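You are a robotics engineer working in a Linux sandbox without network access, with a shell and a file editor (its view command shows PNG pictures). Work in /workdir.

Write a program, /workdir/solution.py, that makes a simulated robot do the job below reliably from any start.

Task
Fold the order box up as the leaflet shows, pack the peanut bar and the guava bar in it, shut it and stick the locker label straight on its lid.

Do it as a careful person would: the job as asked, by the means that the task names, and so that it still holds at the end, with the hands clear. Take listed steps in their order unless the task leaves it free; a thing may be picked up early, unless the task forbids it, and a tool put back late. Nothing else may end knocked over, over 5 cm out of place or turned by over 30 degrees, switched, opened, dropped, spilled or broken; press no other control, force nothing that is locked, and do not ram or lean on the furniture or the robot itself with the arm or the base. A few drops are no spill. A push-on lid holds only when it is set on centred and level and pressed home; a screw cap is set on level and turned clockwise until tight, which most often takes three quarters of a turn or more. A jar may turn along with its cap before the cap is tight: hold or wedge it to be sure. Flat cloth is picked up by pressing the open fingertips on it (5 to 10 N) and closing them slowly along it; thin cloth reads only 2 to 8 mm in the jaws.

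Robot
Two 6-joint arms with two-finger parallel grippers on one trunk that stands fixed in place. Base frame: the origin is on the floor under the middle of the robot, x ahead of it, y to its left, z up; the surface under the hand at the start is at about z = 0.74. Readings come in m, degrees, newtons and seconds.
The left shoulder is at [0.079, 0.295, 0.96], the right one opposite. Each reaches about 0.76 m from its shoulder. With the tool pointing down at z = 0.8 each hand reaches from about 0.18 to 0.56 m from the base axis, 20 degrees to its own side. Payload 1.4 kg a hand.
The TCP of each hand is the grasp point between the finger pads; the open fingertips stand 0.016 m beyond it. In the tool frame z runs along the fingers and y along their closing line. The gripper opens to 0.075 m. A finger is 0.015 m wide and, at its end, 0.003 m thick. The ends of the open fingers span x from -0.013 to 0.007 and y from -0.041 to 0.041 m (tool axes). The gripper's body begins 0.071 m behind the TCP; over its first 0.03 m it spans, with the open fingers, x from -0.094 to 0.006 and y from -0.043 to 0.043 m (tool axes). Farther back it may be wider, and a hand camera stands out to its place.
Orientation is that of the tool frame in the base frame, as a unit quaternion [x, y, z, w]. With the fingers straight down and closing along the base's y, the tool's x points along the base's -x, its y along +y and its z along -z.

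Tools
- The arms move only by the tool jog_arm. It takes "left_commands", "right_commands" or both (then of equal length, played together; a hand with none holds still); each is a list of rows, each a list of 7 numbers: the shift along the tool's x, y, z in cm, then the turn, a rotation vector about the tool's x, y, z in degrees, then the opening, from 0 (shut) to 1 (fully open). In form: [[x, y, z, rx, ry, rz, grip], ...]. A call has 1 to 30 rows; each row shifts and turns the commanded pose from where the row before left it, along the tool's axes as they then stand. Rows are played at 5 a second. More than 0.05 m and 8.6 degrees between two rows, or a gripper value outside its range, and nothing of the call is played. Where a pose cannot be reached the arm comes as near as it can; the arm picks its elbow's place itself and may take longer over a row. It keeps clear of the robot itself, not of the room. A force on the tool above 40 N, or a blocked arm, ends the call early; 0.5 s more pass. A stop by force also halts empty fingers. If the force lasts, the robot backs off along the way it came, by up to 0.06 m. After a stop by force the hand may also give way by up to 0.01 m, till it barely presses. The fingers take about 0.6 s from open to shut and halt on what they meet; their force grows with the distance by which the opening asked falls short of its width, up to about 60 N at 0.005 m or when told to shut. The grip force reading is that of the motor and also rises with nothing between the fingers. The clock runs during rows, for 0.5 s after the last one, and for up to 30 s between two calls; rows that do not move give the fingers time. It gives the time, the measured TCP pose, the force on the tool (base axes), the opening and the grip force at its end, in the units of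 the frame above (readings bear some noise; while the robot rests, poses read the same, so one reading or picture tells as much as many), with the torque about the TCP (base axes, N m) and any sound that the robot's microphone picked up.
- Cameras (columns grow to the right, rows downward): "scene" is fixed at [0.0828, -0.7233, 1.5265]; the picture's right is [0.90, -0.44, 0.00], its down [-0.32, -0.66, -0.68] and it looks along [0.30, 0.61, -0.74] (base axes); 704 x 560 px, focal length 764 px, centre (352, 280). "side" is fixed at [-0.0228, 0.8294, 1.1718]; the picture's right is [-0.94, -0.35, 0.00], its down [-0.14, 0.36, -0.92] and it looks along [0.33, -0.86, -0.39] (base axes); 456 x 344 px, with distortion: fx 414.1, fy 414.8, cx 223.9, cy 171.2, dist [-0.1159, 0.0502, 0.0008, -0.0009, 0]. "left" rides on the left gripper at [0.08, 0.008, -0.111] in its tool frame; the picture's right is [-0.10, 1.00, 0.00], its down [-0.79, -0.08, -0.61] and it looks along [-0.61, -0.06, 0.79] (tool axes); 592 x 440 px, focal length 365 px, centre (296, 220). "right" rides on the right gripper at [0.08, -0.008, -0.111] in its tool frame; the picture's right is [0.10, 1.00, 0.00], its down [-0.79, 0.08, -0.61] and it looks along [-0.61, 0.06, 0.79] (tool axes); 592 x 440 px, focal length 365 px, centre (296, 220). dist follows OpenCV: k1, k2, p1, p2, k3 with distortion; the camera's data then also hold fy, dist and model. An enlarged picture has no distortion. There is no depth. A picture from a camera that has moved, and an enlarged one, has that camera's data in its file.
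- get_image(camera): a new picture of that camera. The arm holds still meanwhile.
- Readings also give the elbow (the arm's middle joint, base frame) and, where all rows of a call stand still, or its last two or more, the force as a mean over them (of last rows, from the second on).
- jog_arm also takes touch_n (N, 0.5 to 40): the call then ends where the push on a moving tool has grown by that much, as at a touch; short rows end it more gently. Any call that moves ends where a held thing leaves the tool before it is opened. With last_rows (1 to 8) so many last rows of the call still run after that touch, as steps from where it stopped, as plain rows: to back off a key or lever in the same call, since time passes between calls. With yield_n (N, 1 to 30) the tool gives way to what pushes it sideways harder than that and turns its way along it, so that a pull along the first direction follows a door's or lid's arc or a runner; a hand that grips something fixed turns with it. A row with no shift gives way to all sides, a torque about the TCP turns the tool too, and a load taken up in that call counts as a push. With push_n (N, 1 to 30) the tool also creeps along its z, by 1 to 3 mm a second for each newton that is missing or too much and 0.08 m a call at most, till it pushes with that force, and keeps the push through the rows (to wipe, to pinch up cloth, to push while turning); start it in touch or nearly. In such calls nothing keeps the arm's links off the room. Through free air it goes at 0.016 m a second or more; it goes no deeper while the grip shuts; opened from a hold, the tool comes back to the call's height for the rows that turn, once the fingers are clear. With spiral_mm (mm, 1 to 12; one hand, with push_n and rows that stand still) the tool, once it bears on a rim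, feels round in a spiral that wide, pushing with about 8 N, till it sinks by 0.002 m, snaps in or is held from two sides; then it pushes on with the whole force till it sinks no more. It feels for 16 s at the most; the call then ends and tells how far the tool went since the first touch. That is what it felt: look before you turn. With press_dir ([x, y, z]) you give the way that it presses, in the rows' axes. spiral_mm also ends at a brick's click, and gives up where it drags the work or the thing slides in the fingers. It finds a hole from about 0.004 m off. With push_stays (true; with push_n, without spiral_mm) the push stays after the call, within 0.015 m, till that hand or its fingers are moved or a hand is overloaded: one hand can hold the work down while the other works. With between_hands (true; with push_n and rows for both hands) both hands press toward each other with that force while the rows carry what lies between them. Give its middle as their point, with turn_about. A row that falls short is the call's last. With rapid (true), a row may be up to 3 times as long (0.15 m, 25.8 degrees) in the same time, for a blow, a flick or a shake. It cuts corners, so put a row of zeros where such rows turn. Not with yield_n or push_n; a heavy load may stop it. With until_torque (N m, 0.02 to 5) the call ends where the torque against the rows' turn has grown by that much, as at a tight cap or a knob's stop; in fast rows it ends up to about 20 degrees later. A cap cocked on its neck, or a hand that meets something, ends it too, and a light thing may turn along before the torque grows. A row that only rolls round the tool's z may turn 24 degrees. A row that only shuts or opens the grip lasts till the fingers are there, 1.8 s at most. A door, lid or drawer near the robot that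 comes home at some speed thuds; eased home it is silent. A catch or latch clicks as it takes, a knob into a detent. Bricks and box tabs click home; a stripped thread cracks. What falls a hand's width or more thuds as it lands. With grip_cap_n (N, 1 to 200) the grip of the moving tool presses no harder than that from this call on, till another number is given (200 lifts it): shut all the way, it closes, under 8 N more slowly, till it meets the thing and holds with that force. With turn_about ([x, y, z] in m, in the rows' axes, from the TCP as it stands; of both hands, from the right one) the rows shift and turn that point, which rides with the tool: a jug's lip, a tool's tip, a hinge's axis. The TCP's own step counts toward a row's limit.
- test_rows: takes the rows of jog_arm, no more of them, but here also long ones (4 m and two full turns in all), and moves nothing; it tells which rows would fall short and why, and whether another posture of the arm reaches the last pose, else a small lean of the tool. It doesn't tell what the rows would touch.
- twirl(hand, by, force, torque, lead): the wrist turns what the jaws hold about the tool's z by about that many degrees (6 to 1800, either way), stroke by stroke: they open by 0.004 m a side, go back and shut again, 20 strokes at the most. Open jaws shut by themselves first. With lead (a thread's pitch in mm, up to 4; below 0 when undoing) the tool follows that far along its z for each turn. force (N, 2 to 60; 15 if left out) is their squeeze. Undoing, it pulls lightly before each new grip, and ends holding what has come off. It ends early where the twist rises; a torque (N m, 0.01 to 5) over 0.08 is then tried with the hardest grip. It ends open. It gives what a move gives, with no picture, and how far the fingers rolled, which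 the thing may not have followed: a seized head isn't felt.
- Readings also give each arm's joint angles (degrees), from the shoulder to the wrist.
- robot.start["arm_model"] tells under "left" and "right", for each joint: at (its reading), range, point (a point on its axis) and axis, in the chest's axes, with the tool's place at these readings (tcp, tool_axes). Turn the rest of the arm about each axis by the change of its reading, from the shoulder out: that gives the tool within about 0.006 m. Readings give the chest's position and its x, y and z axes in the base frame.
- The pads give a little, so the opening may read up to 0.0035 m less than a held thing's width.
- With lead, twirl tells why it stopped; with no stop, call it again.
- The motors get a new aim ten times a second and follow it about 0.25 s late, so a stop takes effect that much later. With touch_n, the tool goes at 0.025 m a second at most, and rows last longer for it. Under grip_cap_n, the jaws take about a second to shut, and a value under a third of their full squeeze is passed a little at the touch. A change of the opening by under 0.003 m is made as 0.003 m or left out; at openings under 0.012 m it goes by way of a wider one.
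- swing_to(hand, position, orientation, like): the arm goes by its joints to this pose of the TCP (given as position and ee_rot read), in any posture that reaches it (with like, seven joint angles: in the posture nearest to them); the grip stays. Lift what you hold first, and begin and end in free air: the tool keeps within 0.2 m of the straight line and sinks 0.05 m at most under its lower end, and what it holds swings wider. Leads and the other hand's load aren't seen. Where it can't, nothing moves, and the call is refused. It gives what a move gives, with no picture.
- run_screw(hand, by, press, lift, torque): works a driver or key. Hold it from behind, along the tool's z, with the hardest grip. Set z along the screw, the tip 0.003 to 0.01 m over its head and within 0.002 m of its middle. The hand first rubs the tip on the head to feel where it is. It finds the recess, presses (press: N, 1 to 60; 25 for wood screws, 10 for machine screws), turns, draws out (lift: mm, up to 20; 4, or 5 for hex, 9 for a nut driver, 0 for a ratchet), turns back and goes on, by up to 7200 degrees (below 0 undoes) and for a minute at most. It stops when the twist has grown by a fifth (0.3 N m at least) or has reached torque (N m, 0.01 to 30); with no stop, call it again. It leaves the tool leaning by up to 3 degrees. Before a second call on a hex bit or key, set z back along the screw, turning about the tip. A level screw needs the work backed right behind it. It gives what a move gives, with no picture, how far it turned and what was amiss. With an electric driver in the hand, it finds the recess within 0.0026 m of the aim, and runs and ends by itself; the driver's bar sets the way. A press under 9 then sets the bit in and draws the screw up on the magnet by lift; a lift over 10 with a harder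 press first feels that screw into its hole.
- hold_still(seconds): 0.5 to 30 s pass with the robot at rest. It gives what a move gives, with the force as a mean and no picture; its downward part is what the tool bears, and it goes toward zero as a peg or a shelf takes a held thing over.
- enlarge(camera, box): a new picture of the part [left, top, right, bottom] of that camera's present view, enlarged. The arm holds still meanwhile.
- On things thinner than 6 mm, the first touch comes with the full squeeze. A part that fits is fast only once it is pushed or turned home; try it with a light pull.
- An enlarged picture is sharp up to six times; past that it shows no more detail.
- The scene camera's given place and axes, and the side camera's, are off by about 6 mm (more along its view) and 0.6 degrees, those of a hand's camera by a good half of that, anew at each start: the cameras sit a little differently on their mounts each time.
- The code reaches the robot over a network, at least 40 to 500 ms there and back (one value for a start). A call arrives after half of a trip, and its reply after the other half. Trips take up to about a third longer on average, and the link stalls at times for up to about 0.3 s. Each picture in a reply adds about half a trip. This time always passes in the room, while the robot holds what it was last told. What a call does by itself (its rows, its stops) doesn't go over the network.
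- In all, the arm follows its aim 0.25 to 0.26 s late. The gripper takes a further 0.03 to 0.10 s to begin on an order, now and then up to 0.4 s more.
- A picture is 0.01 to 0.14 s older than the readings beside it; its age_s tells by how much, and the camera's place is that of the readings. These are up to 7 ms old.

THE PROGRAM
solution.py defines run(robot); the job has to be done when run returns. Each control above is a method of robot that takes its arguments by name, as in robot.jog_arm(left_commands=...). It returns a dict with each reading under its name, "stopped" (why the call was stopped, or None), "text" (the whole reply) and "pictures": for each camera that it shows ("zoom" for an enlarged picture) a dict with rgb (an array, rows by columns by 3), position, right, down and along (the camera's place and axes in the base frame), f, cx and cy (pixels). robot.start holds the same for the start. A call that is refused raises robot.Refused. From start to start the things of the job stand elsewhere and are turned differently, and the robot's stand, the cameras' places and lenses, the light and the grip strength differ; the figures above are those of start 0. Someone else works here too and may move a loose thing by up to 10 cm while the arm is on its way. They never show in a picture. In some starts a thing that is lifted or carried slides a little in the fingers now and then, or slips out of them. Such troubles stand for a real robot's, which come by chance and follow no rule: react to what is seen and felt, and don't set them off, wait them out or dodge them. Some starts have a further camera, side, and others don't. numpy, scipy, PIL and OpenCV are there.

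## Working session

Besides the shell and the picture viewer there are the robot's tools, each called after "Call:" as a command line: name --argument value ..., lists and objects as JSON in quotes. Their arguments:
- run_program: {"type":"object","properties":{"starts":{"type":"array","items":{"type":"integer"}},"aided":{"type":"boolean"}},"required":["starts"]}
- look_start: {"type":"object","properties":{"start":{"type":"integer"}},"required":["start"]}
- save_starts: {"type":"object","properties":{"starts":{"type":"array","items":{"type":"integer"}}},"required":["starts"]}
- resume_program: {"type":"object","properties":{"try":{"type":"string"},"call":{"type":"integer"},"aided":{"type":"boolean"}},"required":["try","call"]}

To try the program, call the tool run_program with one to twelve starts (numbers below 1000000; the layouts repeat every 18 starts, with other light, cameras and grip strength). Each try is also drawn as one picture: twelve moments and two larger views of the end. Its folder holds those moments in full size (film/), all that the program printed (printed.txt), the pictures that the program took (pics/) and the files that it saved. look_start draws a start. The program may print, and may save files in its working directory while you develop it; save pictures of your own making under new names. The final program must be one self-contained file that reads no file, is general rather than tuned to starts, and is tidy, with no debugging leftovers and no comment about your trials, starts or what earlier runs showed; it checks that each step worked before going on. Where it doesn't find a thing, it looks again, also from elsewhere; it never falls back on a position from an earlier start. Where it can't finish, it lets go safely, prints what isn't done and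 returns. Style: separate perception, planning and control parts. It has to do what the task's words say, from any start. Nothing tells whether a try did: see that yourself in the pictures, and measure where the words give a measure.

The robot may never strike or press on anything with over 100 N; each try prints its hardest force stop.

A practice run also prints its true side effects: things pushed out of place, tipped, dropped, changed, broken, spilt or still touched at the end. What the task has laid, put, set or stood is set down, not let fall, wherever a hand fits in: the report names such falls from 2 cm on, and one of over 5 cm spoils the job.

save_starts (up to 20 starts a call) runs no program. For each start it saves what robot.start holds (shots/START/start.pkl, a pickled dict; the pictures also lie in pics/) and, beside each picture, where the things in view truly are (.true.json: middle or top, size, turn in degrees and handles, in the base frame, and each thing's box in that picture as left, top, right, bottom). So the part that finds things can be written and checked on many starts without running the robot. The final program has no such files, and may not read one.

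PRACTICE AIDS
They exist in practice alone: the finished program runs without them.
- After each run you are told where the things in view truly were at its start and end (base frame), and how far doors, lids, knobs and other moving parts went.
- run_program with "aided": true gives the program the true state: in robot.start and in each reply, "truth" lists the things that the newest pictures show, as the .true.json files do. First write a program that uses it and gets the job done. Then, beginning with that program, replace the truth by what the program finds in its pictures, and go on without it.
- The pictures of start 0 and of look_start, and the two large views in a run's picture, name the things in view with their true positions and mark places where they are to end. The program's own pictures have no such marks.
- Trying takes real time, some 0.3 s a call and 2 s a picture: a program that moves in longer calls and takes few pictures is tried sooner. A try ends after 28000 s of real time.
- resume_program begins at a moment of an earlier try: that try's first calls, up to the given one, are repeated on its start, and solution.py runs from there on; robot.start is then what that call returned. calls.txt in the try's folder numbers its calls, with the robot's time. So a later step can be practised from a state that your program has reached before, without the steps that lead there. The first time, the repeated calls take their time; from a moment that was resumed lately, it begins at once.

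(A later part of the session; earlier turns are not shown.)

```bash
cd /workdir && ls -la . src exp && wc -l src/*.py exp/dev1.py exp/flatfit.py
```

```text
.:
total 132
drwxr-xr-x 11 agent agent  4096 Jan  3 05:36 .
drwxr-xr-x 22 root  root   4096 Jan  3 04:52 ..
drwxr-xr-x  2 agent agent  4096 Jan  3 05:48 __pycache__
-rwxr-xr-x  1 agent agent   167 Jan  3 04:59 build.sh
-rwxr-xr-x  1 agent agent   185 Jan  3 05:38 bx.sh
-rw-r--r--  1 agent agent   217 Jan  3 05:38 dry.py
drwxr-xr-x  2 agent agent  4096 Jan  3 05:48 exp
-rw-r--r--  1 agent agent   227 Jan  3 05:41 lib.py
-rw-r--r--  1 agent agent   784 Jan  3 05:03 mont.py
-rwxr-xr-x  1 agent agent   111 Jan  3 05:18 out.sh
drwxr-xr-x  2 agent agent  4096 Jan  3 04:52 pics
-rw-r--r--  1 agent agent  1358 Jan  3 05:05 plot.py
drwxr-xr-x 25 agent agent  4096 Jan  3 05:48 runs
drwxr-xr-x 20 agent agent  4096 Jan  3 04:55 shots
-rw-r--r--  1 agent agent 53432 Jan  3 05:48 solution.py
drwxr-xr-x  2 agent agent  4096 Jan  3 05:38 src
drwxr-xr-x  2 agent agent  4096 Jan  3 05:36 src_old1
drwxr-xr-x  3 agent agent  4096 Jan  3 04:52 start0
drwxr-xr-x  2 agent agent  4096 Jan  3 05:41 tmp

exp:
total 88
drwxr-xr-x  2 agent agent  4096 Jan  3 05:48 .
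drwxr-xr-x 11 agent agent  4096 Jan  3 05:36 ..
-rw-r--r--  1 agent agent 12583 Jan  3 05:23 ctl0.py
-rw-r--r--  1 agent agent  3134 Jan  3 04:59 dev0.py
-rw-r--r--  1 agent agent 10337 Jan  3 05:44 dev1.py
-rw-r--r--  1 agent agent  1069 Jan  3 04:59 e1.py
-rw-r--r--  1 agent agent  1194 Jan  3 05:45 e10.py
-rw-r--r--  1 agent agent  1033 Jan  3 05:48 e11.py
-rw-r--r--  1 agent agent   826 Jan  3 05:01 e2.py
-rw-r--r--  1 agent agent   590 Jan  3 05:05 e3.py
-rw-r--r--  1 agent agent   911 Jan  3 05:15 e4.py
-rw-r--r--  1 agent agent  1724 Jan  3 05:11 e5.py
-rw-r--r--  1 agent agent  1225 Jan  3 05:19 e6.py
-rw-r--r--  1 agent agent   977 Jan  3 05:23 e7.py
-rw-r--r--  1 agent agent   864 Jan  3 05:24 e8.py
-rw-r--r--  1 agent agent  1231 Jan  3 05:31 e9.py
-rw-r--r--  1 agent agent  3570 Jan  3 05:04 flatfit.py

src:
total 64
drwxr-xr-x  2 agent agent  4096 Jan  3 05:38 .
drwxr-xr-x 11 agent agent  4096 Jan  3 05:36 ..
-rw-r--r--  1 agent agent  5967 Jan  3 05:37 a_geom.py
-rw-r--r--  1 agent agent  4609 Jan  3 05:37 b_model.py
-rw-r--r--  1 agent agent   574 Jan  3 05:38 c0_world.py
-rw-r--r--  1 agent agent  1077 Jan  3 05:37 c1_armmodel.py
-rw-r--r--  1 agent agent 12411 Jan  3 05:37 d_plan.py
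-rw-r--r--  1 agent agent  7117 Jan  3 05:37 e_ctl.py
-rw-r--r--  1 agent agent  3818 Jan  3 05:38 f0_hands.py
-rw-r--r--  1 agent agent  2897 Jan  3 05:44 f1_moves.py
  167 src/a_geom.py
   83 src/b_model.py
   18 src/c0_world.py
   29 src/c1_armmodel.py
  235 src/d_plan.py
  142 src/e_ctl.py
   85 src/f0_hands.py
   51 src/f1_moves.py
  147 exp/dev1.py
   54 exp/flatfit.py
 1011 total
```

```bash
cd /workdir && cat src/a_geom.py src/b_model.py src/c0_world.py src/c1_armmodel.py
```

```text
from dataclasses import dataclass, field, replace
from itertools import product

import cv2
import numpy as np
from scipy.spatial.transform import Rotation

# ----------------------------------------------------------------------------------------------
# Geometry: poses are 4 x 4 matrices, lengths in m, angles in degrees
# ----------------------------------------------------------------------------------------------

X, Y, Z = np.eye(3)
SIDES = ("left", "right")
SIGN = {"left": 1.0, "right": -1.0}
OTHER = {"left": "right", "right": "left"}


def unit(v):
    v = np.asarray(v, float)
    return v / np.maximum(np.linalg.norm(v, axis=-1, keepdims=True), 1e-12)


def sin(degrees):
    return np.sin(np.radians(degrees))


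def cos(degrees):
    return np.cos(np.radians(degrees))


def rotvec(v):
    """The rotation matrix of a rotation vector in radians."""
    return cv2.Rodrigues(np.asarray(v, float))[0]


def rot(axis, degrees):
    K = np.array([[0, -axis[2], axis[1]], [axis[2], 0, -axis[0]], [-axis[1], axis[0], 0]])
    angle = np.asarray(degrees, float)[..., None, None]
    return np.eye(3) + sin(angle) * K + (1 - cos(angle)) * (K @ K)


def log_rot(R):
    return Rotation.from_matrix(R).as_rotvec()


def pose(R=np.eye(3), p=(0.0, 0.0, 0.0)):
    T = np.zeros(np.broadcast_shapes(np.shape(R)[:-2], np.shape(p)[:-1]) + (4, 4))
    T[..., :3, :3], T[..., :3, 3], T[..., 3, 3] = R, p, 1.0
    return T


def inv(T):
    return pose(T[:3, :3].T, -T[:3, :3].T @ T[:3, 3])


def apply(T, points):
    points = np.asarray(points, float)
    if T.ndim == 2 or points.ndim == 1:
        return points @ np.swapaxes(T[..., :3, :3], -1, -2) + T[..., :3, 3]
    return points @ np.swapaxes(T[..., :3, :3], -1, -2) + T[..., None, :3, 3]


def shifted(T, by):
    return pose(T[..., :3, :3], T[..., :3, 3] + by)


def turn_about(point, axis, degrees):
    R = rot(axis, degrees)
    return pose(R, point - R @ np.asarray(point, float))


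def gap(A, B):
    """Distance and angle between two poses."""
    cosine = (np.trace(A[:3, :3].T @ B[:3, :3]) - 1) / 2
    return np.linalg.norm(A[:3, 3] - B[:3, 3]), np.degrees(np.arccos(np.clip(cosine, -1, 1)))


def blend(A, B, s):
    R = A[:3, :3] @ rotvec(s * log_rot(A[:3, :3].T @ B[:3, :3]))
    return pose(R, (1 - s) * A[:3, 3] + s * B[:3, 3])


def wrap(degrees, period=360.0):
    return (degrees + period / 2) % period - period / 2


# ----------------------------------------------------------------------------------------------
# Arm kinematics
# ----------------------------------------------------------------------------------------------

ARM_BASE = {"left": np.array([0.06, 0.3, 0.96]), "right": np.array([0.06, -0.3, 0.96])}
LINKS = np.array([[0, 0, 0], [0.02, 0, 0], [0, 0, 0.264], [0.245, 0, 0.06], [0.074, 0, 0], [0, 0, 0]], float)
JOINT_AXES = np.array([Z, Y, Y, Y, Z, X])
FLANGE_TO_TCP = pose(np.array([-Z, Y, X]).T, (0.1663, 0.0, -0.044))
TCP_TO_TIP = pose(p=(0.0, 0.0, 0.016))
TIP_TO_TCP = inv(TCP_TO_TIP)
WIDEST = 0.075
LINK_MASSES = [(1, 1.47, (0, 0, 0.13)), (2, 0.98, (0.12, 0, 0.054)), (3, 0.47, (0.054, 0, 0.04)),
               (4, 0.4, (0, 0, 0)), (5, 0.7, (0.075, 0, 0))]
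JOINT_LOW = np.array([-140.0, -84.0, -84.0, -84.0, -84.0, -114.0])
JOINT_HIGH = np.array([140.0, 114.0, 81.0, 84.0, 84.0, 114.0])


def joints_from_reading(side, reading):
    s = SIGN[side]
    a = reading
    return np.array([-s * a[0], a[1], a[3] - 90, a[4], s * (a[5] - 90), -s * a[6]])


def joints_to_reading(side, q):
    s = SIGN[side]
    return [float(a) for a in (-s * q[0], q[1], 0, q[2] + 90, q[3], 90 + s * q[4], -s * q[5])]


def link_frames(side, q):
    """The frames after each of the six joints, and that of the TCP."""
    T, frames = pose(p=ARM_BASE[side]), []
    for i, (link, axis) in enumerate(zip(LINKS, JOINT_AXES)):
        T = T @ pose(rot(axis, q[..., i]), link)
        frames.append(T)
    return frames + [T @ FLANGE_TO_TCP]


def forward(side, q):
    return link_frames(side, q)[-1]


def inverse(side, T):
    """The elbow-up joint angles for TCP poses; NaN where they are out of reach."""
    F = T @ inv(FLANGE_TO_TCP)
    w = F[..., :3, 3] - ARM_BASE[side]
    yaw = np.arctan2(w[..., 1], w[..., 0])
    M = rot(Z, -np.degrees(yaw)) @ F[..., :3, :3]
    pitch = np.arctan2(-M[..., 2, 0], M[..., 0, 0])
    swing = np.arcsin(np.clip(M[..., 1, 0], -1, 1))
    roll = np.arctan2(-M[..., 1, 2], M[..., 1, 1])
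    r = np.hypot(w[..., 0], w[..., 1]) - LINKS[1, 0] - LINKS[4, 0] * np.cos(pitch)
    h = w[..., 2] + LINKS[4, 0] * np.sin(pitch)
    upper, fore = LINKS[2, 2], np.linalg.norm(LINKS[3])
    cosine = (r * r + h * h - upper ** 2 - fore ** 2) / (2 * upper * fore)
    bend = np.arccos(np.where(np.abs(cosine) > 1, np.nan, cosine))
    shoulder = np.arctan2(r, h) - np.arctan2(fore * np.sin(bend), upper + fore * np.cos(bend))
    elbow = bend - np.arctan2(LINKS[3, 0], LINKS[3, 2])
    return np.degrees(np.stack([yaw, shoulder, elbow, pitch - shoulder - elbow, swing, roll], axis=-1))


def joint_margin(q):
    """Degrees left to the nearest joint's end; negative where the joints can't be set so."""
    return np.nan_to_num(np.minimum(q - JOINT_LOW, JOINT_HIGH - q).min(axis=-1), nan=-90.0)


def jacobian(side, q):
    """TCP velocity (linear, angular) for each joint's radian."""
    frames = link_frames(side, q)
    axes = np.array([F[:3, :3] @ a for F, a in zip(frames, JOINT_AXES)])
    arms = frames[-1][:3, 3] - np.array([F[:3, 3] for F in frames[:6]])
    return np.vstack([np.cross(axes, arms).T, axes.T])


def gravity_torque(side, q):
    frames, torque = link_frames(side, q), np.zeros(6)
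    axes = np.array([F[:3, :3] @ a for F, a in zip(frames, JOINT_AXES)])
    origins = np.array([F[:3, 3] for F in frames[:6]])
    for link, mass, centre in LINK_MASSES:
        arms = apply(frames[link], centre) - origins[:link + 1]
        torque[:link + 1] += 9.81 * mass * (arms[:, 0] * axes[:link + 1, 1] - arms[:, 1] * axes[:link + 1, 0])
    return torque
# ----------------------------------------------------------------------------------------------
# The order box: rigid panels on creases. Its frame lies in the middle of the bottom panel,
# with x toward the lid, y to the left and z up.
# ----------------------------------------------------------------------------------------------

CARD = 0.003  # thickness of the board


class Panel:
    """A panel as it lies in the flat blank. Corners are in mm; a third entry marks that the
    edge from that corner on is a crease and not a cut."""

    def __init__(self, parent, pivot, axis, corners, holes=()):
        self.parent = parent
        self.pivot = np.array([pivot[0], pivot[1], 0.0]) / 1000
        self.axis = np.asarray(axis, float)
        self.outline = np.array([[c[0], c[1], 0.0] for c in corners]) / 1000
        self.holes = [np.array([[c[0], c[1], 0.0] for c in hole]) / 1000 for hole in holes]
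        samples = [self._sample(self.outline, [len(c) == 2 for c in corners], 1.0)]
        samples += [self._sample(hole, [True] * len(hole), -1.0) for hole in self.holes]
        self.edge_points = np.vstack([s[0] for s in samples])
        self.edge_normals = np.vstack([s[1] for s in samples])
        self.outward = np.cross(Z, self.axis)

    @staticmethod
    def _sample(loop, is_cut, outward, spacing=0.004):
        following = np.roll(loop, -1, axis=0)
        outward *= np.sign(np.cross(loop, following)[:, 2].sum())
        points, normals = [np.zeros((0, 3))], [np.zeros((0, 3))]
        for a, b, cut in zip(loop, following, is_cut):
            n = int(np.linalg.norm(b - a) / spacing + 0.1)
            if cut and n:
                points.append(a + np.outer((np.arange(n) + 0.5) / n, b - a))
                normals.append(np.tile(outward * np.cross(unit(b - a), Z), (n, 1)))
        return np.vstack(points), np.vstack(normals)


def make_panels():
    c = "crease"
    notch = [(-115.3 + 10.5 * np.sin(a), 10.5 * np.cos(a)) for a in np.linspace(0, np.pi, 7)]
    corner = [(255 + 22 * np.sin(a), 55.7 + 22 * np.cos(a)) for a in np.linspace(0, np.pi / 2, 6)]
    slots = [[(a * 18, b * 84.6), (a * 42, b * 84.6), (a * 42, b * 89), (a * 18, b * 89)]
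             for a in (1, -1) for b in (1, -1)]
    panels = {
        "bottom": Panel(None, (0, 0), Z, [(56.5, 93.2, c), (-56.5, 93.2, c), (-56.5, -93.2, c), (56.5, -93.2, c)],
                        slots),
        "front": Panel("bottom", (-56.5, 0), Y,
                       [(-56.5, 90, c), (-115.3, 90)] + notch + [(-115.3, -90, c), (-56.5, -90, c)]),
        "back": Panel("bottom", (56.5, 0), -Y, [(56.5, 90, c), (114.2, 90, c), (114.2, -90, c), (56.5, -90, c)]),
        "lid": Panel("back", (114.2, 0), -Y, [(114.2, 82, c), (223.6, 82, c), (223.6, -82, c), (114.2, -82, c)]),
        "tuck": Panel("lid", (223.6, 0), -Y,
                      [(223.6, 77.7)] + corner + [(u, -v) for u, v in corner[::-1]] + [(223.6, -77.7, c)]),
    }
    ear = [(113, 90), (111.1, 118.2), (96.9, 143), (64, 143), (59.5, 138.4), (59.5, 90, c)]
    wing = [(218.8, 82), (201.5, 131.5), (164, 131.5), (149, 122.8), (137, 113.8), (126.2, 103), (120, 92.4),
            (118, 82, c)]
    inner = [(54.3, 158.1), (51, 215), (41, 215), (39, 218.3), (21, 218.3), (19, 215)]
    inner += [(-u, v) for u, v in inner[:0:-1]] + [(-54.3, 158.1, c)]
    outer = [(58.3, 93.2), (58.3, 151.3, c), (-58.3, 151.3), (-58.3, 93.2, c)]
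    top = [(54.5, 151.3), (54.5, 158.1, c), (-54.5, 158.1), (-54.5, 151.3, c)]
    for side, s in SIGN.items():
        def mirrored(corners, along=1.0):
            return [(along * p[0], s * p[1]) + tuple(p[2:]) for p in corners]
        panels[side + " front ear"] = Panel("front", (0, s * 90), s * X, mirrored(ear, -1.0))
        panels[side + " back ear"] = Panel("back", (0, s * 90), s * X, mirrored(ear))
        panels[side + " wing"] = Panel("lid", (0, s * 82), s * X, mirrored(wing))
        panels[side + " outer"] = Panel("bottom", (0, s * 93.2), s * X, mirrored(outer))
        panels[side + " top"] = Panel(side + " outer", (0, s * 151.3), s * X, mirrored(top))
        panels[side + " inner"] = Panel(side + " top", (0, s * 158.1), s * X, mirrored(inner))
    return panels


PANELS = make_panels()
CREASES = [name for name in PANELS if name != "bottom"]


def panel_frames(angles, box=np.eye(4)):
    """For each panel, the pose that carries its points in the flat blank to where they are."""
    frames = {"bottom": box}
    for name in CREASES:
        panel = PANELS[name]
        frames[name] = frames[panel.parent] @ turn_about(panel.pivot, panel.axis, angles.get(name, 0.0))
    return frames
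class World:
    """What is known of the work place."""

    def __init__(self):
        self.table = 0.74
        self.box = None
        self.angles = dict.fromkeys(CREASES, 0.0)
        self.things = {}

    def blocks(self):
        return self.things

    def frames(self, **moved):
        return panel_frames({**self.angles, **moved}, self.box)

    def is_fast(self, name):
        """Whether the panel is part of a side wall that has been rolled in."""
        return name.endswith(("outer", "top", "inner", "ear")) and self.angles[name.split()[0] + " outer"] > 80
class ArmModel:
    """How an arm and its camera differ from what the motors tell: joint offsets, the camera's
    mount (mm, degrees), sag under gravity, and play."""

    USUAL = np.r_[np.zeros(12), 0, 0.05, 0.1, 0.35, 0, 0, -0.18, -0.08, -0.04, -0.06, -0.07, -0.09]
    SPREAD = np.r_[0.7, 1.5, 1.5, 3, 3, 3, 3, 3, 6, 0.35, 0.35, 0.35, 0.01, 0.03, 0.15, 0.2, 0.3, 0.01, [0.04] * 6]

    def __init__(self, side, mount):
        self.side, self.given_mount, self.values = side, mount, self.USUAL.copy()

    @property
    def offsets(self):
        return self.values[:6]

    @property
    def play(self):
        return self.values[18:]

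    @property
    def mount(self):
        return self.given_mount @ pose(rotvec(np.radians(self.values[9:12])), self.values[6:9] / 1000)

    def error(self, q, slip):
        return self.offsets + self.values[12:18] * gravity_torque(self.side, q) + self.play * slip


def camera_pose(picture):
    U, _, V = np.linalg.svd(np.array([picture["right"], picture["down"], picture["along"]]).T)
    return pose(U @ V, picture["position"])
```

```bash
cd /workdir && cat src/d_plan.py src/e_ctl.py
```

```text
# ==============================================================================================
# PLANNING: the room that arms and things take up, and the choice among ways to make a move
# ==============================================================================================

class Failure(Exception):
    """A step that didn't work or can't be made."""


def chain_of_balls(a, b, count):
    return np.linspace(a, b, count) / 1000


FINGER_BALLS = np.vstack([chain_of_balls((3, 1.5, 12, 3), (0, 3, -10, 6), 3),
                          chain_of_balls((-3, 1.5, 12, 3), (-17, 3, -11, 6), 3),
                          chain_of_balls((-2, 5, -22, 8), (-7, 12, -52, 13), 3),
                          chain_of_balls((-22, 5, -23, 8), (-42, 10, -52, 13), 3),
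                          chain_of_balls((-25, 12, -54, 13), (-80, 8, -62, 12), 3)])
HAND_BALLS = np.vstack([chain_of_balls((x, -30, -77, 17), (x, 30, -77, 17), 3) for x in (-80, -44, -9)]
                       + [chain_of_balls((-44, 0, -105, 32), (-44, 0, -180, 32), 4),
                          chain_of_balls((-80, 0, -100, 15), (-80, 0, -100, 15), 1),
                          chain_of_balls((0, 0, -122, 9), (65, 0, -122, 9), 5)])
CAMERA_BALL = np.array([0.088, 0.009, -0.122, 0.019])
LINK_BALLS = {3: np.vstack([chain_of_balls((74, 0, 58, 34), (74, 0, 76, 34), 2),
                            chain_of_balls((25, 0, 0, 36), (52, 0, 72, 28), 3)]),
              2: chain_of_balls((30, 0, 55, 36), (245, 0, 60, 34), 7),
              1: chain_of_balls((0, 0, 110, 40), (0, 0, 264, 42), 4)}
FINGERS = 2 * len(FINGER_BALLS)  # the first balls of an arm cover its fingers,
FINGER_ENDS = 12  # and the first of those the fingers' ends
HAND = FINGERS + len(HAND_BALLS) + 1


def arm_balls(side, q, opening):
    """The middles and radii of balls that cover an arm, for any number of postures."""
    frames = link_frames(side, q)
    mirror = np.tile([[1, 1, 1, 1], [1, -1, 1, 1]], (len(FINGER_BALLS), 1))
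    hand = np.vstack([np.repeat(FINGER_BALLS, 2, axis=0) * mirror, HAND_BALLS, CAMERA_BALL * [1, SIGN[side], 1, 1]])
    spread = np.zeros((HAND, 3))
    spread[:FINGERS, 1] = mirror[:, 1] / 2
    middles = [apply(frames[-1], hand[:, :3] + np.asarray(opening)[..., None, None] * spread)]
    middles += [apply(frames[link], balls[:, :3]) for link, balls in LINK_BALLS.items()]
    radii = np.concatenate([hand[:, 3]] + [balls[:, 3] for balls in LINK_BALLS.values()])
    return np.concatenate(middles, axis=-2).astype(np.float32), radii.astype(np.float32)


def ball_gaps(a, b):
    """For each posture in a, the least room between its balls and any of those in b."""
    here, there = a[0].reshape(-1, 3), b[0].reshape(-1, 3)
    squares = (here ** 2).sum(1)[:, None] + (there ** 2).sum(1) - 2 * here @ there.T
    room = (np.sqrt(np.abs(squares)) - np.resize(b[1], len(there))).min(axis=1)
    return (room.reshape(a[0].shape[:-1]) - a[1]).min(axis=-1)


@dataclass
class Block:
    frame: np.ndarray
    half: np.ndarray
    berth: float = 0.025  # the room that an arm should leave to it
    weight: float = 4.0

    def gaps(self, balls):
        local = np.abs(apply(inv(self.frame).astype(np.float32), balls[0])) - np.float32(self.half)
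        x, y, z = np.moveaxis(local, -1, 0)
        outside = np.sqrt(np.maximum(x, 0) ** 2 + np.maximum(y, 0) ** 2 + np.maximum(z, 0) ** 2)
        return outside + np.minimum(np.maximum(np.maximum(x, y), z), 0) - balls[1]


SHELF = Block(pose(p=(0.03, 0.0, 0.868)), np.array([0.12, 0.49, 0.026]), 0.03, 6.0)  # both arms stand on it
ARM_BERTH = 0.035
LEAST_ROOM = 0.008  # nearer to itself than this, the robot cuts a move short


def panel_block(name, frame):
    outline = PANELS[name].outline
    low, high = outline.min(axis=0), outline.max(axis=0)
    if name.endswith("wing"):
        low = low + [0.015, 0, 0]
    limp = name.endswith(("ear", "wing", "tuck"))
    return Block(frame @ pose(p=(low + high) / 2), (high - low) / 2 + [0, 0, CARD / 2], 0.012, 0.7 if limp else 1.5)


def crowding(room, berth):
    return np.maximum(0, 1 - room / berth) ** 2


@dataclass
class Step:
    """A waypoint of the fingertips."""
    tip: np.ndarray
    opening: float = 0.0
    push: np.ndarray = field(default_factory=lambda: np.zeros(3))  # the force that they exert there
    angles: dict = field(default_factory=dict)  # the creases that have moved by then
    pace: float = 0.008  # the way covered in one row


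@dataclass
class Move:
    side: str
    steps: list
    cost: float = 0.0
    note: object = None


class Planner:
    def __init__(self, world, arms):
        self.world, self.arms = world, arms
        self.random = np.random.default_rng(0)

    def obstacles(self, angles):
        world = self.world
        blocks = dict(world.blocks(), shelf=SHELF)
        if world.box is not None:
            frames = panel_frames({**world.angles, **angles}, world.box)
            blocks.update({name: panel_block(name, frame) for name, frame in frames.items()})
        return blocks

    def gaps(self, balls, angles, touched):
        """The room that each posture leaves to each obstacle. Fingers may meet the touched ones,
        and their ends may come close to whatever lies flat."""
        gaps = {"table": (balls[0][..., FINGER_ENDS:, 2] - balls[1][FINGER_ENDS:]).min(axis=-1) - self.world.table}
        blocks = {"table": Block(np.eye(4), np.zeros(3), 0.012)}
        for name, block in self.obstacles(angles).items():
            flat = block.frame[2, 3] + np.abs(block.frame[2, :3]) @ block.half < self.world.table + 0.006
            if not flat:
                blocks[name] = block
                gaps[name] = block.gaps(balls)[..., FINGERS if name in touched else 0:].min(axis=-1)
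        return gaps, blocks

    def as_read(self, side, q):
        return q - self.arms[side].model.offsets

    def costs(self, side, tips, openings, angles, touched):
        """How cramped each row of tip poses is, apart from the other arm; and its joint angles."""
        q = inverse(side, tips @ TIP_TO_TCP)
        margin = joint_margin(self.as_read(side, q)).min(axis=1)
        steady = np.nan_to_num(np.abs(np.diff(q, axis=1, prepend=q[:, :1]))).max(axis=(1, 2)) < 120
        able = np.flatnonzero((margin > 0) & steady)
        costs = np.full(len(tips), np.inf)
        if len(able):
            openings = np.broadcast_to(openings, q.shape[:2])[able]
            middles, radii = arm_balls(side, q[able], openings)
            worst = {}
            for i, moved in enumerate(angles):
                gaps, blocks = self.gaps((middles[:, i], radii), moved, touched)
                for name, block in blocks.items():
                    worst[name] = np.maximum(worst.get(name, 0), block.weight * crowding(gaps[name], block.berth))
            allowed = SHELF.gaps(arm_balls(side, self.as_read(side, q[able]), openings)).min(axis=(1, 2)) > LEAST_ROOM
            costs[able] = np.where(allowed, sum(worst.values()) + 1.5 * crowding(margin[able], 12.0), np.inf)
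        return costs, q

    def ranked(self, moves, touched):
        """The moves that can be made, cheapest first, each with its joint angles."""
        found = []
        for side in SIDES:
            own = [move for move in moves if move.side == side]
            if own:
                tips = np.array([[step.tip for step in move.steps] for move in own])
                openings = np.array([[step.opening for step in move.steps] for move in own])
                costs, q = self.costs(side, tips, openings, [step.angles for step in own[0].steps], touched)
                found += [(replace(m, cost=m.cost + c), j) for m, c, j in zip(own, costs, q) if np.isfinite(c)]
        if not found:
            raise Failure("no arm reaches there")
        return sorted(found, key=lambda entry: entry[0].cost)

    def between_arms(self, side, q, openings, other_q, other_openings):
        """The cost of each posture of one arm beside all the given postures of the other."""
        other = OTHER[side]
        true = ball_gaps(arm_balls(side, q, openings), arm_balls(other, other_q, other_openings))
        read = ball_gaps(arm_balls(side, self.as_read(side, q), openings),
                         arm_balls(other, self.as_read(other, other_q), other_openings))
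        return 6 * crowding(np.minimum(true, read), ARM_BERTH) + 20 * (read < LEAST_ROOM)

    def best(self, moves, touched):
        return self.ranked(moves, touched)[0][0]

    def best_with_hold(self, moves, touched, holds):
        """The best move together with a way for the other hand to hold the box down meanwhile."""
        ranked, best = self.ranked(moves, touched), None
        for side in SIDES:
            own = [entry for entry in ranked if entry[0].side == side][:25]
            options = [hold for hold in holds if hold.side != side]
            if not own or not options or own[0][0].cost > ranked[0][0].cost + 3:
                continue
            states = [{}] + [step.angles for step in own[0][0].steps if step.angles]
            tips = np.array([hold.steps[-1].tip for hold in options])
            costs, q = self.costs(OTHER[side], np.repeat(tips[:, None], len(states), axis=1), 0.0, states,
                                  [name for name in PANELS if self.world.is_fast(name)])
            costs += [hold.cost for hold in options]
            fair = np.argsort(costs)[:min(150, np.isfinite(costs).sum())]
            for move, joints in own:
                if not len(fair) or (best and move.cost + costs[fair[0]] >= best[0]):
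                    break
                twist = np.max([np.abs(np.cross(s.tip[:3, 3] - tips[fair, :3, 3], s.push)[:, 2]) for s in move.steps], 0)
                total = move.cost + costs[fair] + 3 * twist ** 2 + self.between_arms(
                    OTHER[side], q[fair, 0], 0.0, joints, np.array([step.opening for step in move.steps]))
                if best is None or total.min() < best[0]:
                    best = (total.min(), move, options[fair[total.argmin()]])
        if best is None:
            raise Failure("the box can't be held there")
        return replace(best[1], cost=best[0]), best[2]

    def way(self, side, goal, opening, load=None):
        """Tip poses that lead through free air from where the arm is aimed to the goal."""
        arm, other = self.arms[side], self.arms[OTHER[side]]
        ends = inverse(side, np.array([arm.aim, goal]) @ TIP_TO_TCP)
        if np.isnan(ends).any():
            raise Failure("out of the arm's reach")
        s = np.linspace(0, 1, 25)[:, None]
        bends = np.hstack([6.75 * s * (1 - s) ** 2, 6.75 * s ** 2 * (1 - s)])
        straight = forward(side, ends[0] + s * (ends[1] - ends[0]))
        length = np.linalg.norm(np.diff(straight[:, :3, 3], axis=0), axis=1).sum()
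        best, reach = (np.inf, np.zeros((2, 3)), None), min(0.06, 0.01 + length / 3)
        detours = np.array([[Z * a, Z * b] for a, b in ((0, 0), (1, 1), (2, 0.3), (0.3, 2), (2, 2))]) * reach * 0.6
        for _ in range(5):
            q = inverse(side, shifted(straight, bends @ detours))
            for detour, path in zip(detours, q):
                cost = 4 * np.linalg.norm(detour, axis=1).sum()
                if cost < best[0] and joint_margin(self.as_read(side, path[2:-2])).min() > -2:
                    cost += self._way_cost(side, path[1:-1], opening, other, load)
                    best = min(best, (cost, detour, path), key=lambda entry: entry[0])
            if best[0] - 4 * np.linalg.norm(best[1], axis=1).sum() < 0.4:
                break
            detours = best[1] + reach * self.random.normal(size=(14, 2, 3)) * 0.7
        if best[2] is None:
            raise Failure("no free way for the arm")
        return best[2], best[0]

    def _way_cost(self, side, path, opening, other, load):
        balls = arm_balls(side, path, opening)
        if load is not None:
            balls = (np.concatenate([balls[0], apply(forward(side, path) @ TCP_TO_TIP, load[:, :3])], axis=1),
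                     np.concatenate([balls[1], load[:, 3]]))
        gaps, blocks = self.gaps(balls, {}, ())
        gaps["table"] = balls[0][..., 2].min(axis=-1) - self.world.table - 0.012
        costs = sum(2 * block.weight * crowding(gaps[name], block.berth + 0.006) for name, block in blocks.items())
        return (costs + self.between_arms(side, path, opening, other.true_joints, other.opening)).sum() / 2
# ==============================================================================================
# CONTROL: the soft arms, aimed so that the fingertips go where they should
# ==============================================================================================

STIFFNESS = np.array([80.0, 80.0, 80.0, 10.0, 10.0, 10.0])  # N m a radian
FRICTION_BIAS = np.array([0.0, 0.0, -0.2, 0.0, 0.0, 0.1])
BREAKAWAY = 0.15  # degrees of travel over which a joint's friction turns round


def friction_band(side, q):
    """The degrees by which each moving joint trails its command."""
    return np.array([0.42, 0.5 + 0.12 * abs(gravity_torque(side, q)[1]), 1.1, 0.85, 0.8, 0.75])


def read_pose(reply, side):
    return pose(Rotation.from_quat(reply[side + "_ee_rot"]).as_matrix(), reply[side + "_position"])


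class Arm:
    def __init__(self, side, reply):
        self.side = side
        self.model = ArmModel(side, inv(read_pose(reply, side)) @ camera_pose(reply["pictures"][side]))
        self.slip = np.zeros(6)  # the way in which each joint has last moved
        self.read(reply)
        self.aimed_opening = min(self.opening, WIDEST)
        self.restart(read_pose(reply, side))

    def read(self, reply):
        q = joints_from_reading(self.side, reply[self.side + "_joint angles"])
        J = jacobian(self.side, q)[:3]
        finer = np.array(reply[self.side + "_position"]) - forward(self.side, q)[:3, 3]
        self.q = q + np.degrees(J.T @ np.linalg.solve(J @ J.T + 0.002 * np.eye(3), finer))
        self.opening = reply[self.side + "_opening"]

    def restart(self, command):
        self.command, self.slip, self.trim, self.push = command, np.zeros(6), np.zeros(6), np.zeros(3)
        self.aim, self.aimed_q = self.tip, self.q.copy()

    @property
    def true_joints(self):
        return self.q + self.model.error(self.q, self.slip)

    @property
    def tip(self):
        return forward(self.side, self.true_joints) @ TCP_TO_TIP

    def command_for(self, tip, push):
        """The pose to ask for so that, past friction and give, the tips get there with that force."""
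        q = inverse(self.side, tip @ TIP_TO_TCP)
        if np.isnan(q).any():
            raise Failure("out of the arm's reach")
        q = q - self.model.error(q, np.zeros(6))
        self.slip = np.clip(self.slip + (q - self.aimed_q) / BREAKAWAY, -1, 1)
        self.aim, self.aimed_q, self.push = tip, q, push
        torque = jacobian(self.side, q).T @ np.r_[push, np.cross(tip[:3, 2] * 0.0145, push)]
        lead = (friction_band(self.side, q) - self.model.play) * self.slip + FRICTION_BIAS + self.trim
        return forward(self.side, np.clip(q + lead + np.degrees(torque / STIFFNESS), JOINT_LOW - 3, JOINT_HIGH + 3))

    def exerted(self):
        """The force of the fingertips, judged by how far the joints trail their commands."""
        lag = inverse(self.side, self.command) - self.q - friction_band(self.side, self.q) * self.slip - FRICTION_BIAS
        give = jacobian(self.side, self.q)[:3].T * np.degrees(1 / STIFFNESS)[:, None]
        return np.linalg.lstsq(give, lag, rcond=None)[0]


class Body:
    """Both arms and the cameras."""

    def __init__(self, robot):
        self.robot = robot
        self.arms = {side: Arm(side, robot.start) for side in SIDES}
        self.heard = ""

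    def call(self, name, **arguments):
        reply = getattr(self.robot, name)(**arguments)
        if "left_position" in reply:
            for arm in self.arms.values():
                arm.read(reply)
            self.heard += reply["text"]
        return reply

    def follow(self, **steps):
        """Leads one hand, or both together, through their steps."""
        now = {side: Step(self.arms[side].aim, self.arms[side].aimed_opening, self.arms[side].push) for side in steps}
        rows = {side: [] for side in steps}
        for goals in zip(*steps.values()):
            goals = dict(zip(steps, goals))
            count = 1
            for side, goal in goals.items():
                distance, angle = gap(now[side].tip, goal.tip)
                change = np.linalg.norm((goal.push - now[side].push) * [1, 1, 0.25])
                count = max(count, *np.ceil([distance / goal.pace, angle / 7, change / 1.5,
                                             abs(goal.opening - now[side].opening) / 0.025]).astype(int))
            for s in np.arange(1, count + 1) / count:
                self._add_rows(rows, {side: Step(blend(now[side].tip, goal.tip, s),
                                                 (1 - s) * now[side].opening + s * goal.opening,
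                                                 (1 - s) * now[side].push + s * goal.push)
                                      for side, goal in goals.items()})
            now = goals
        self._play(rows)

    def _add_rows(self, rows, goals):
        ends = {side: (self.arms[side].command, self.arms[side].command_for(goal.tip, goal.push))
                for side, goal in goals.items()}
        count = max(int(max(distance / 0.048, angle / 8.3)) + 1 for distance, angle in (gap(*e) for e in ends.values()))
        for side, (start, end) in ends.items():
            arm = self.arms[side]
            arm.aimed_opening = float(np.clip(goals[side].opening, 0, WIDEST))
            for s in np.arange(1, count + 1) / count:
                command = blend(start, end, s)
                change, arm.command = inv(arm.command) @ command, command
                rows[side].append([*(100 * change[:3, 3]).tolist(), *np.degrees(log_rot(change[:3, :3])).tolist(),
                                   arm.aimed_opening / WIDEST])

    def _play(self, rows):
        for first in range(0, len(next(iter(rows.values()))), 30):
            reply = self.call("jog_arm", **{side + "_commands": own[first:first + 30] for side, own in rows.items()})
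            if reply["stopped"] or "out of reach" in reply["text"]:
                for side in rows:
                    self._regain(side, reply)
                raise Failure("a move ended early: %s" % (reply["stopped"] or "out of reach"))

    def _regain(self, side, reply):
        """After a move that was cut short, makes the commanded pose known again."""
        arm, here = self.arms[side], read_pose(reply, side)
        try:
            self.call("swing_to", hand=side, position=here[:3, 3].tolist(), like=joints_to_reading(side, arm.q),
                      orientation=Rotation.from_matrix(here[:3, :3]).as_quat().tolist())
        except self.robot.Refused:
            pass
        arm.restart(here)

    def settle(self, side, tolerance=0.001, tries=3):
        """In free air, trims the command until the tips are at their aim."""
        arm = self.arms[side]
        for _ in range(tries):
            if gap(arm.tip, arm.aim)[0] < tolerance:
                break
            miss = 0.8 * (arm.aimed_q - arm.q - arm.model.play * arm.slip)
            slip = np.clip(arm.slip + miss / BREAKAWAY, -1, 1)
            arm.trim, arm.slip = arm.trim + miss - (slip - arm.slip) * BREAKAWAY, slip
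            self.follow(**{side: [Step(arm.aim, arm.aimed_opening)] * 2})
```

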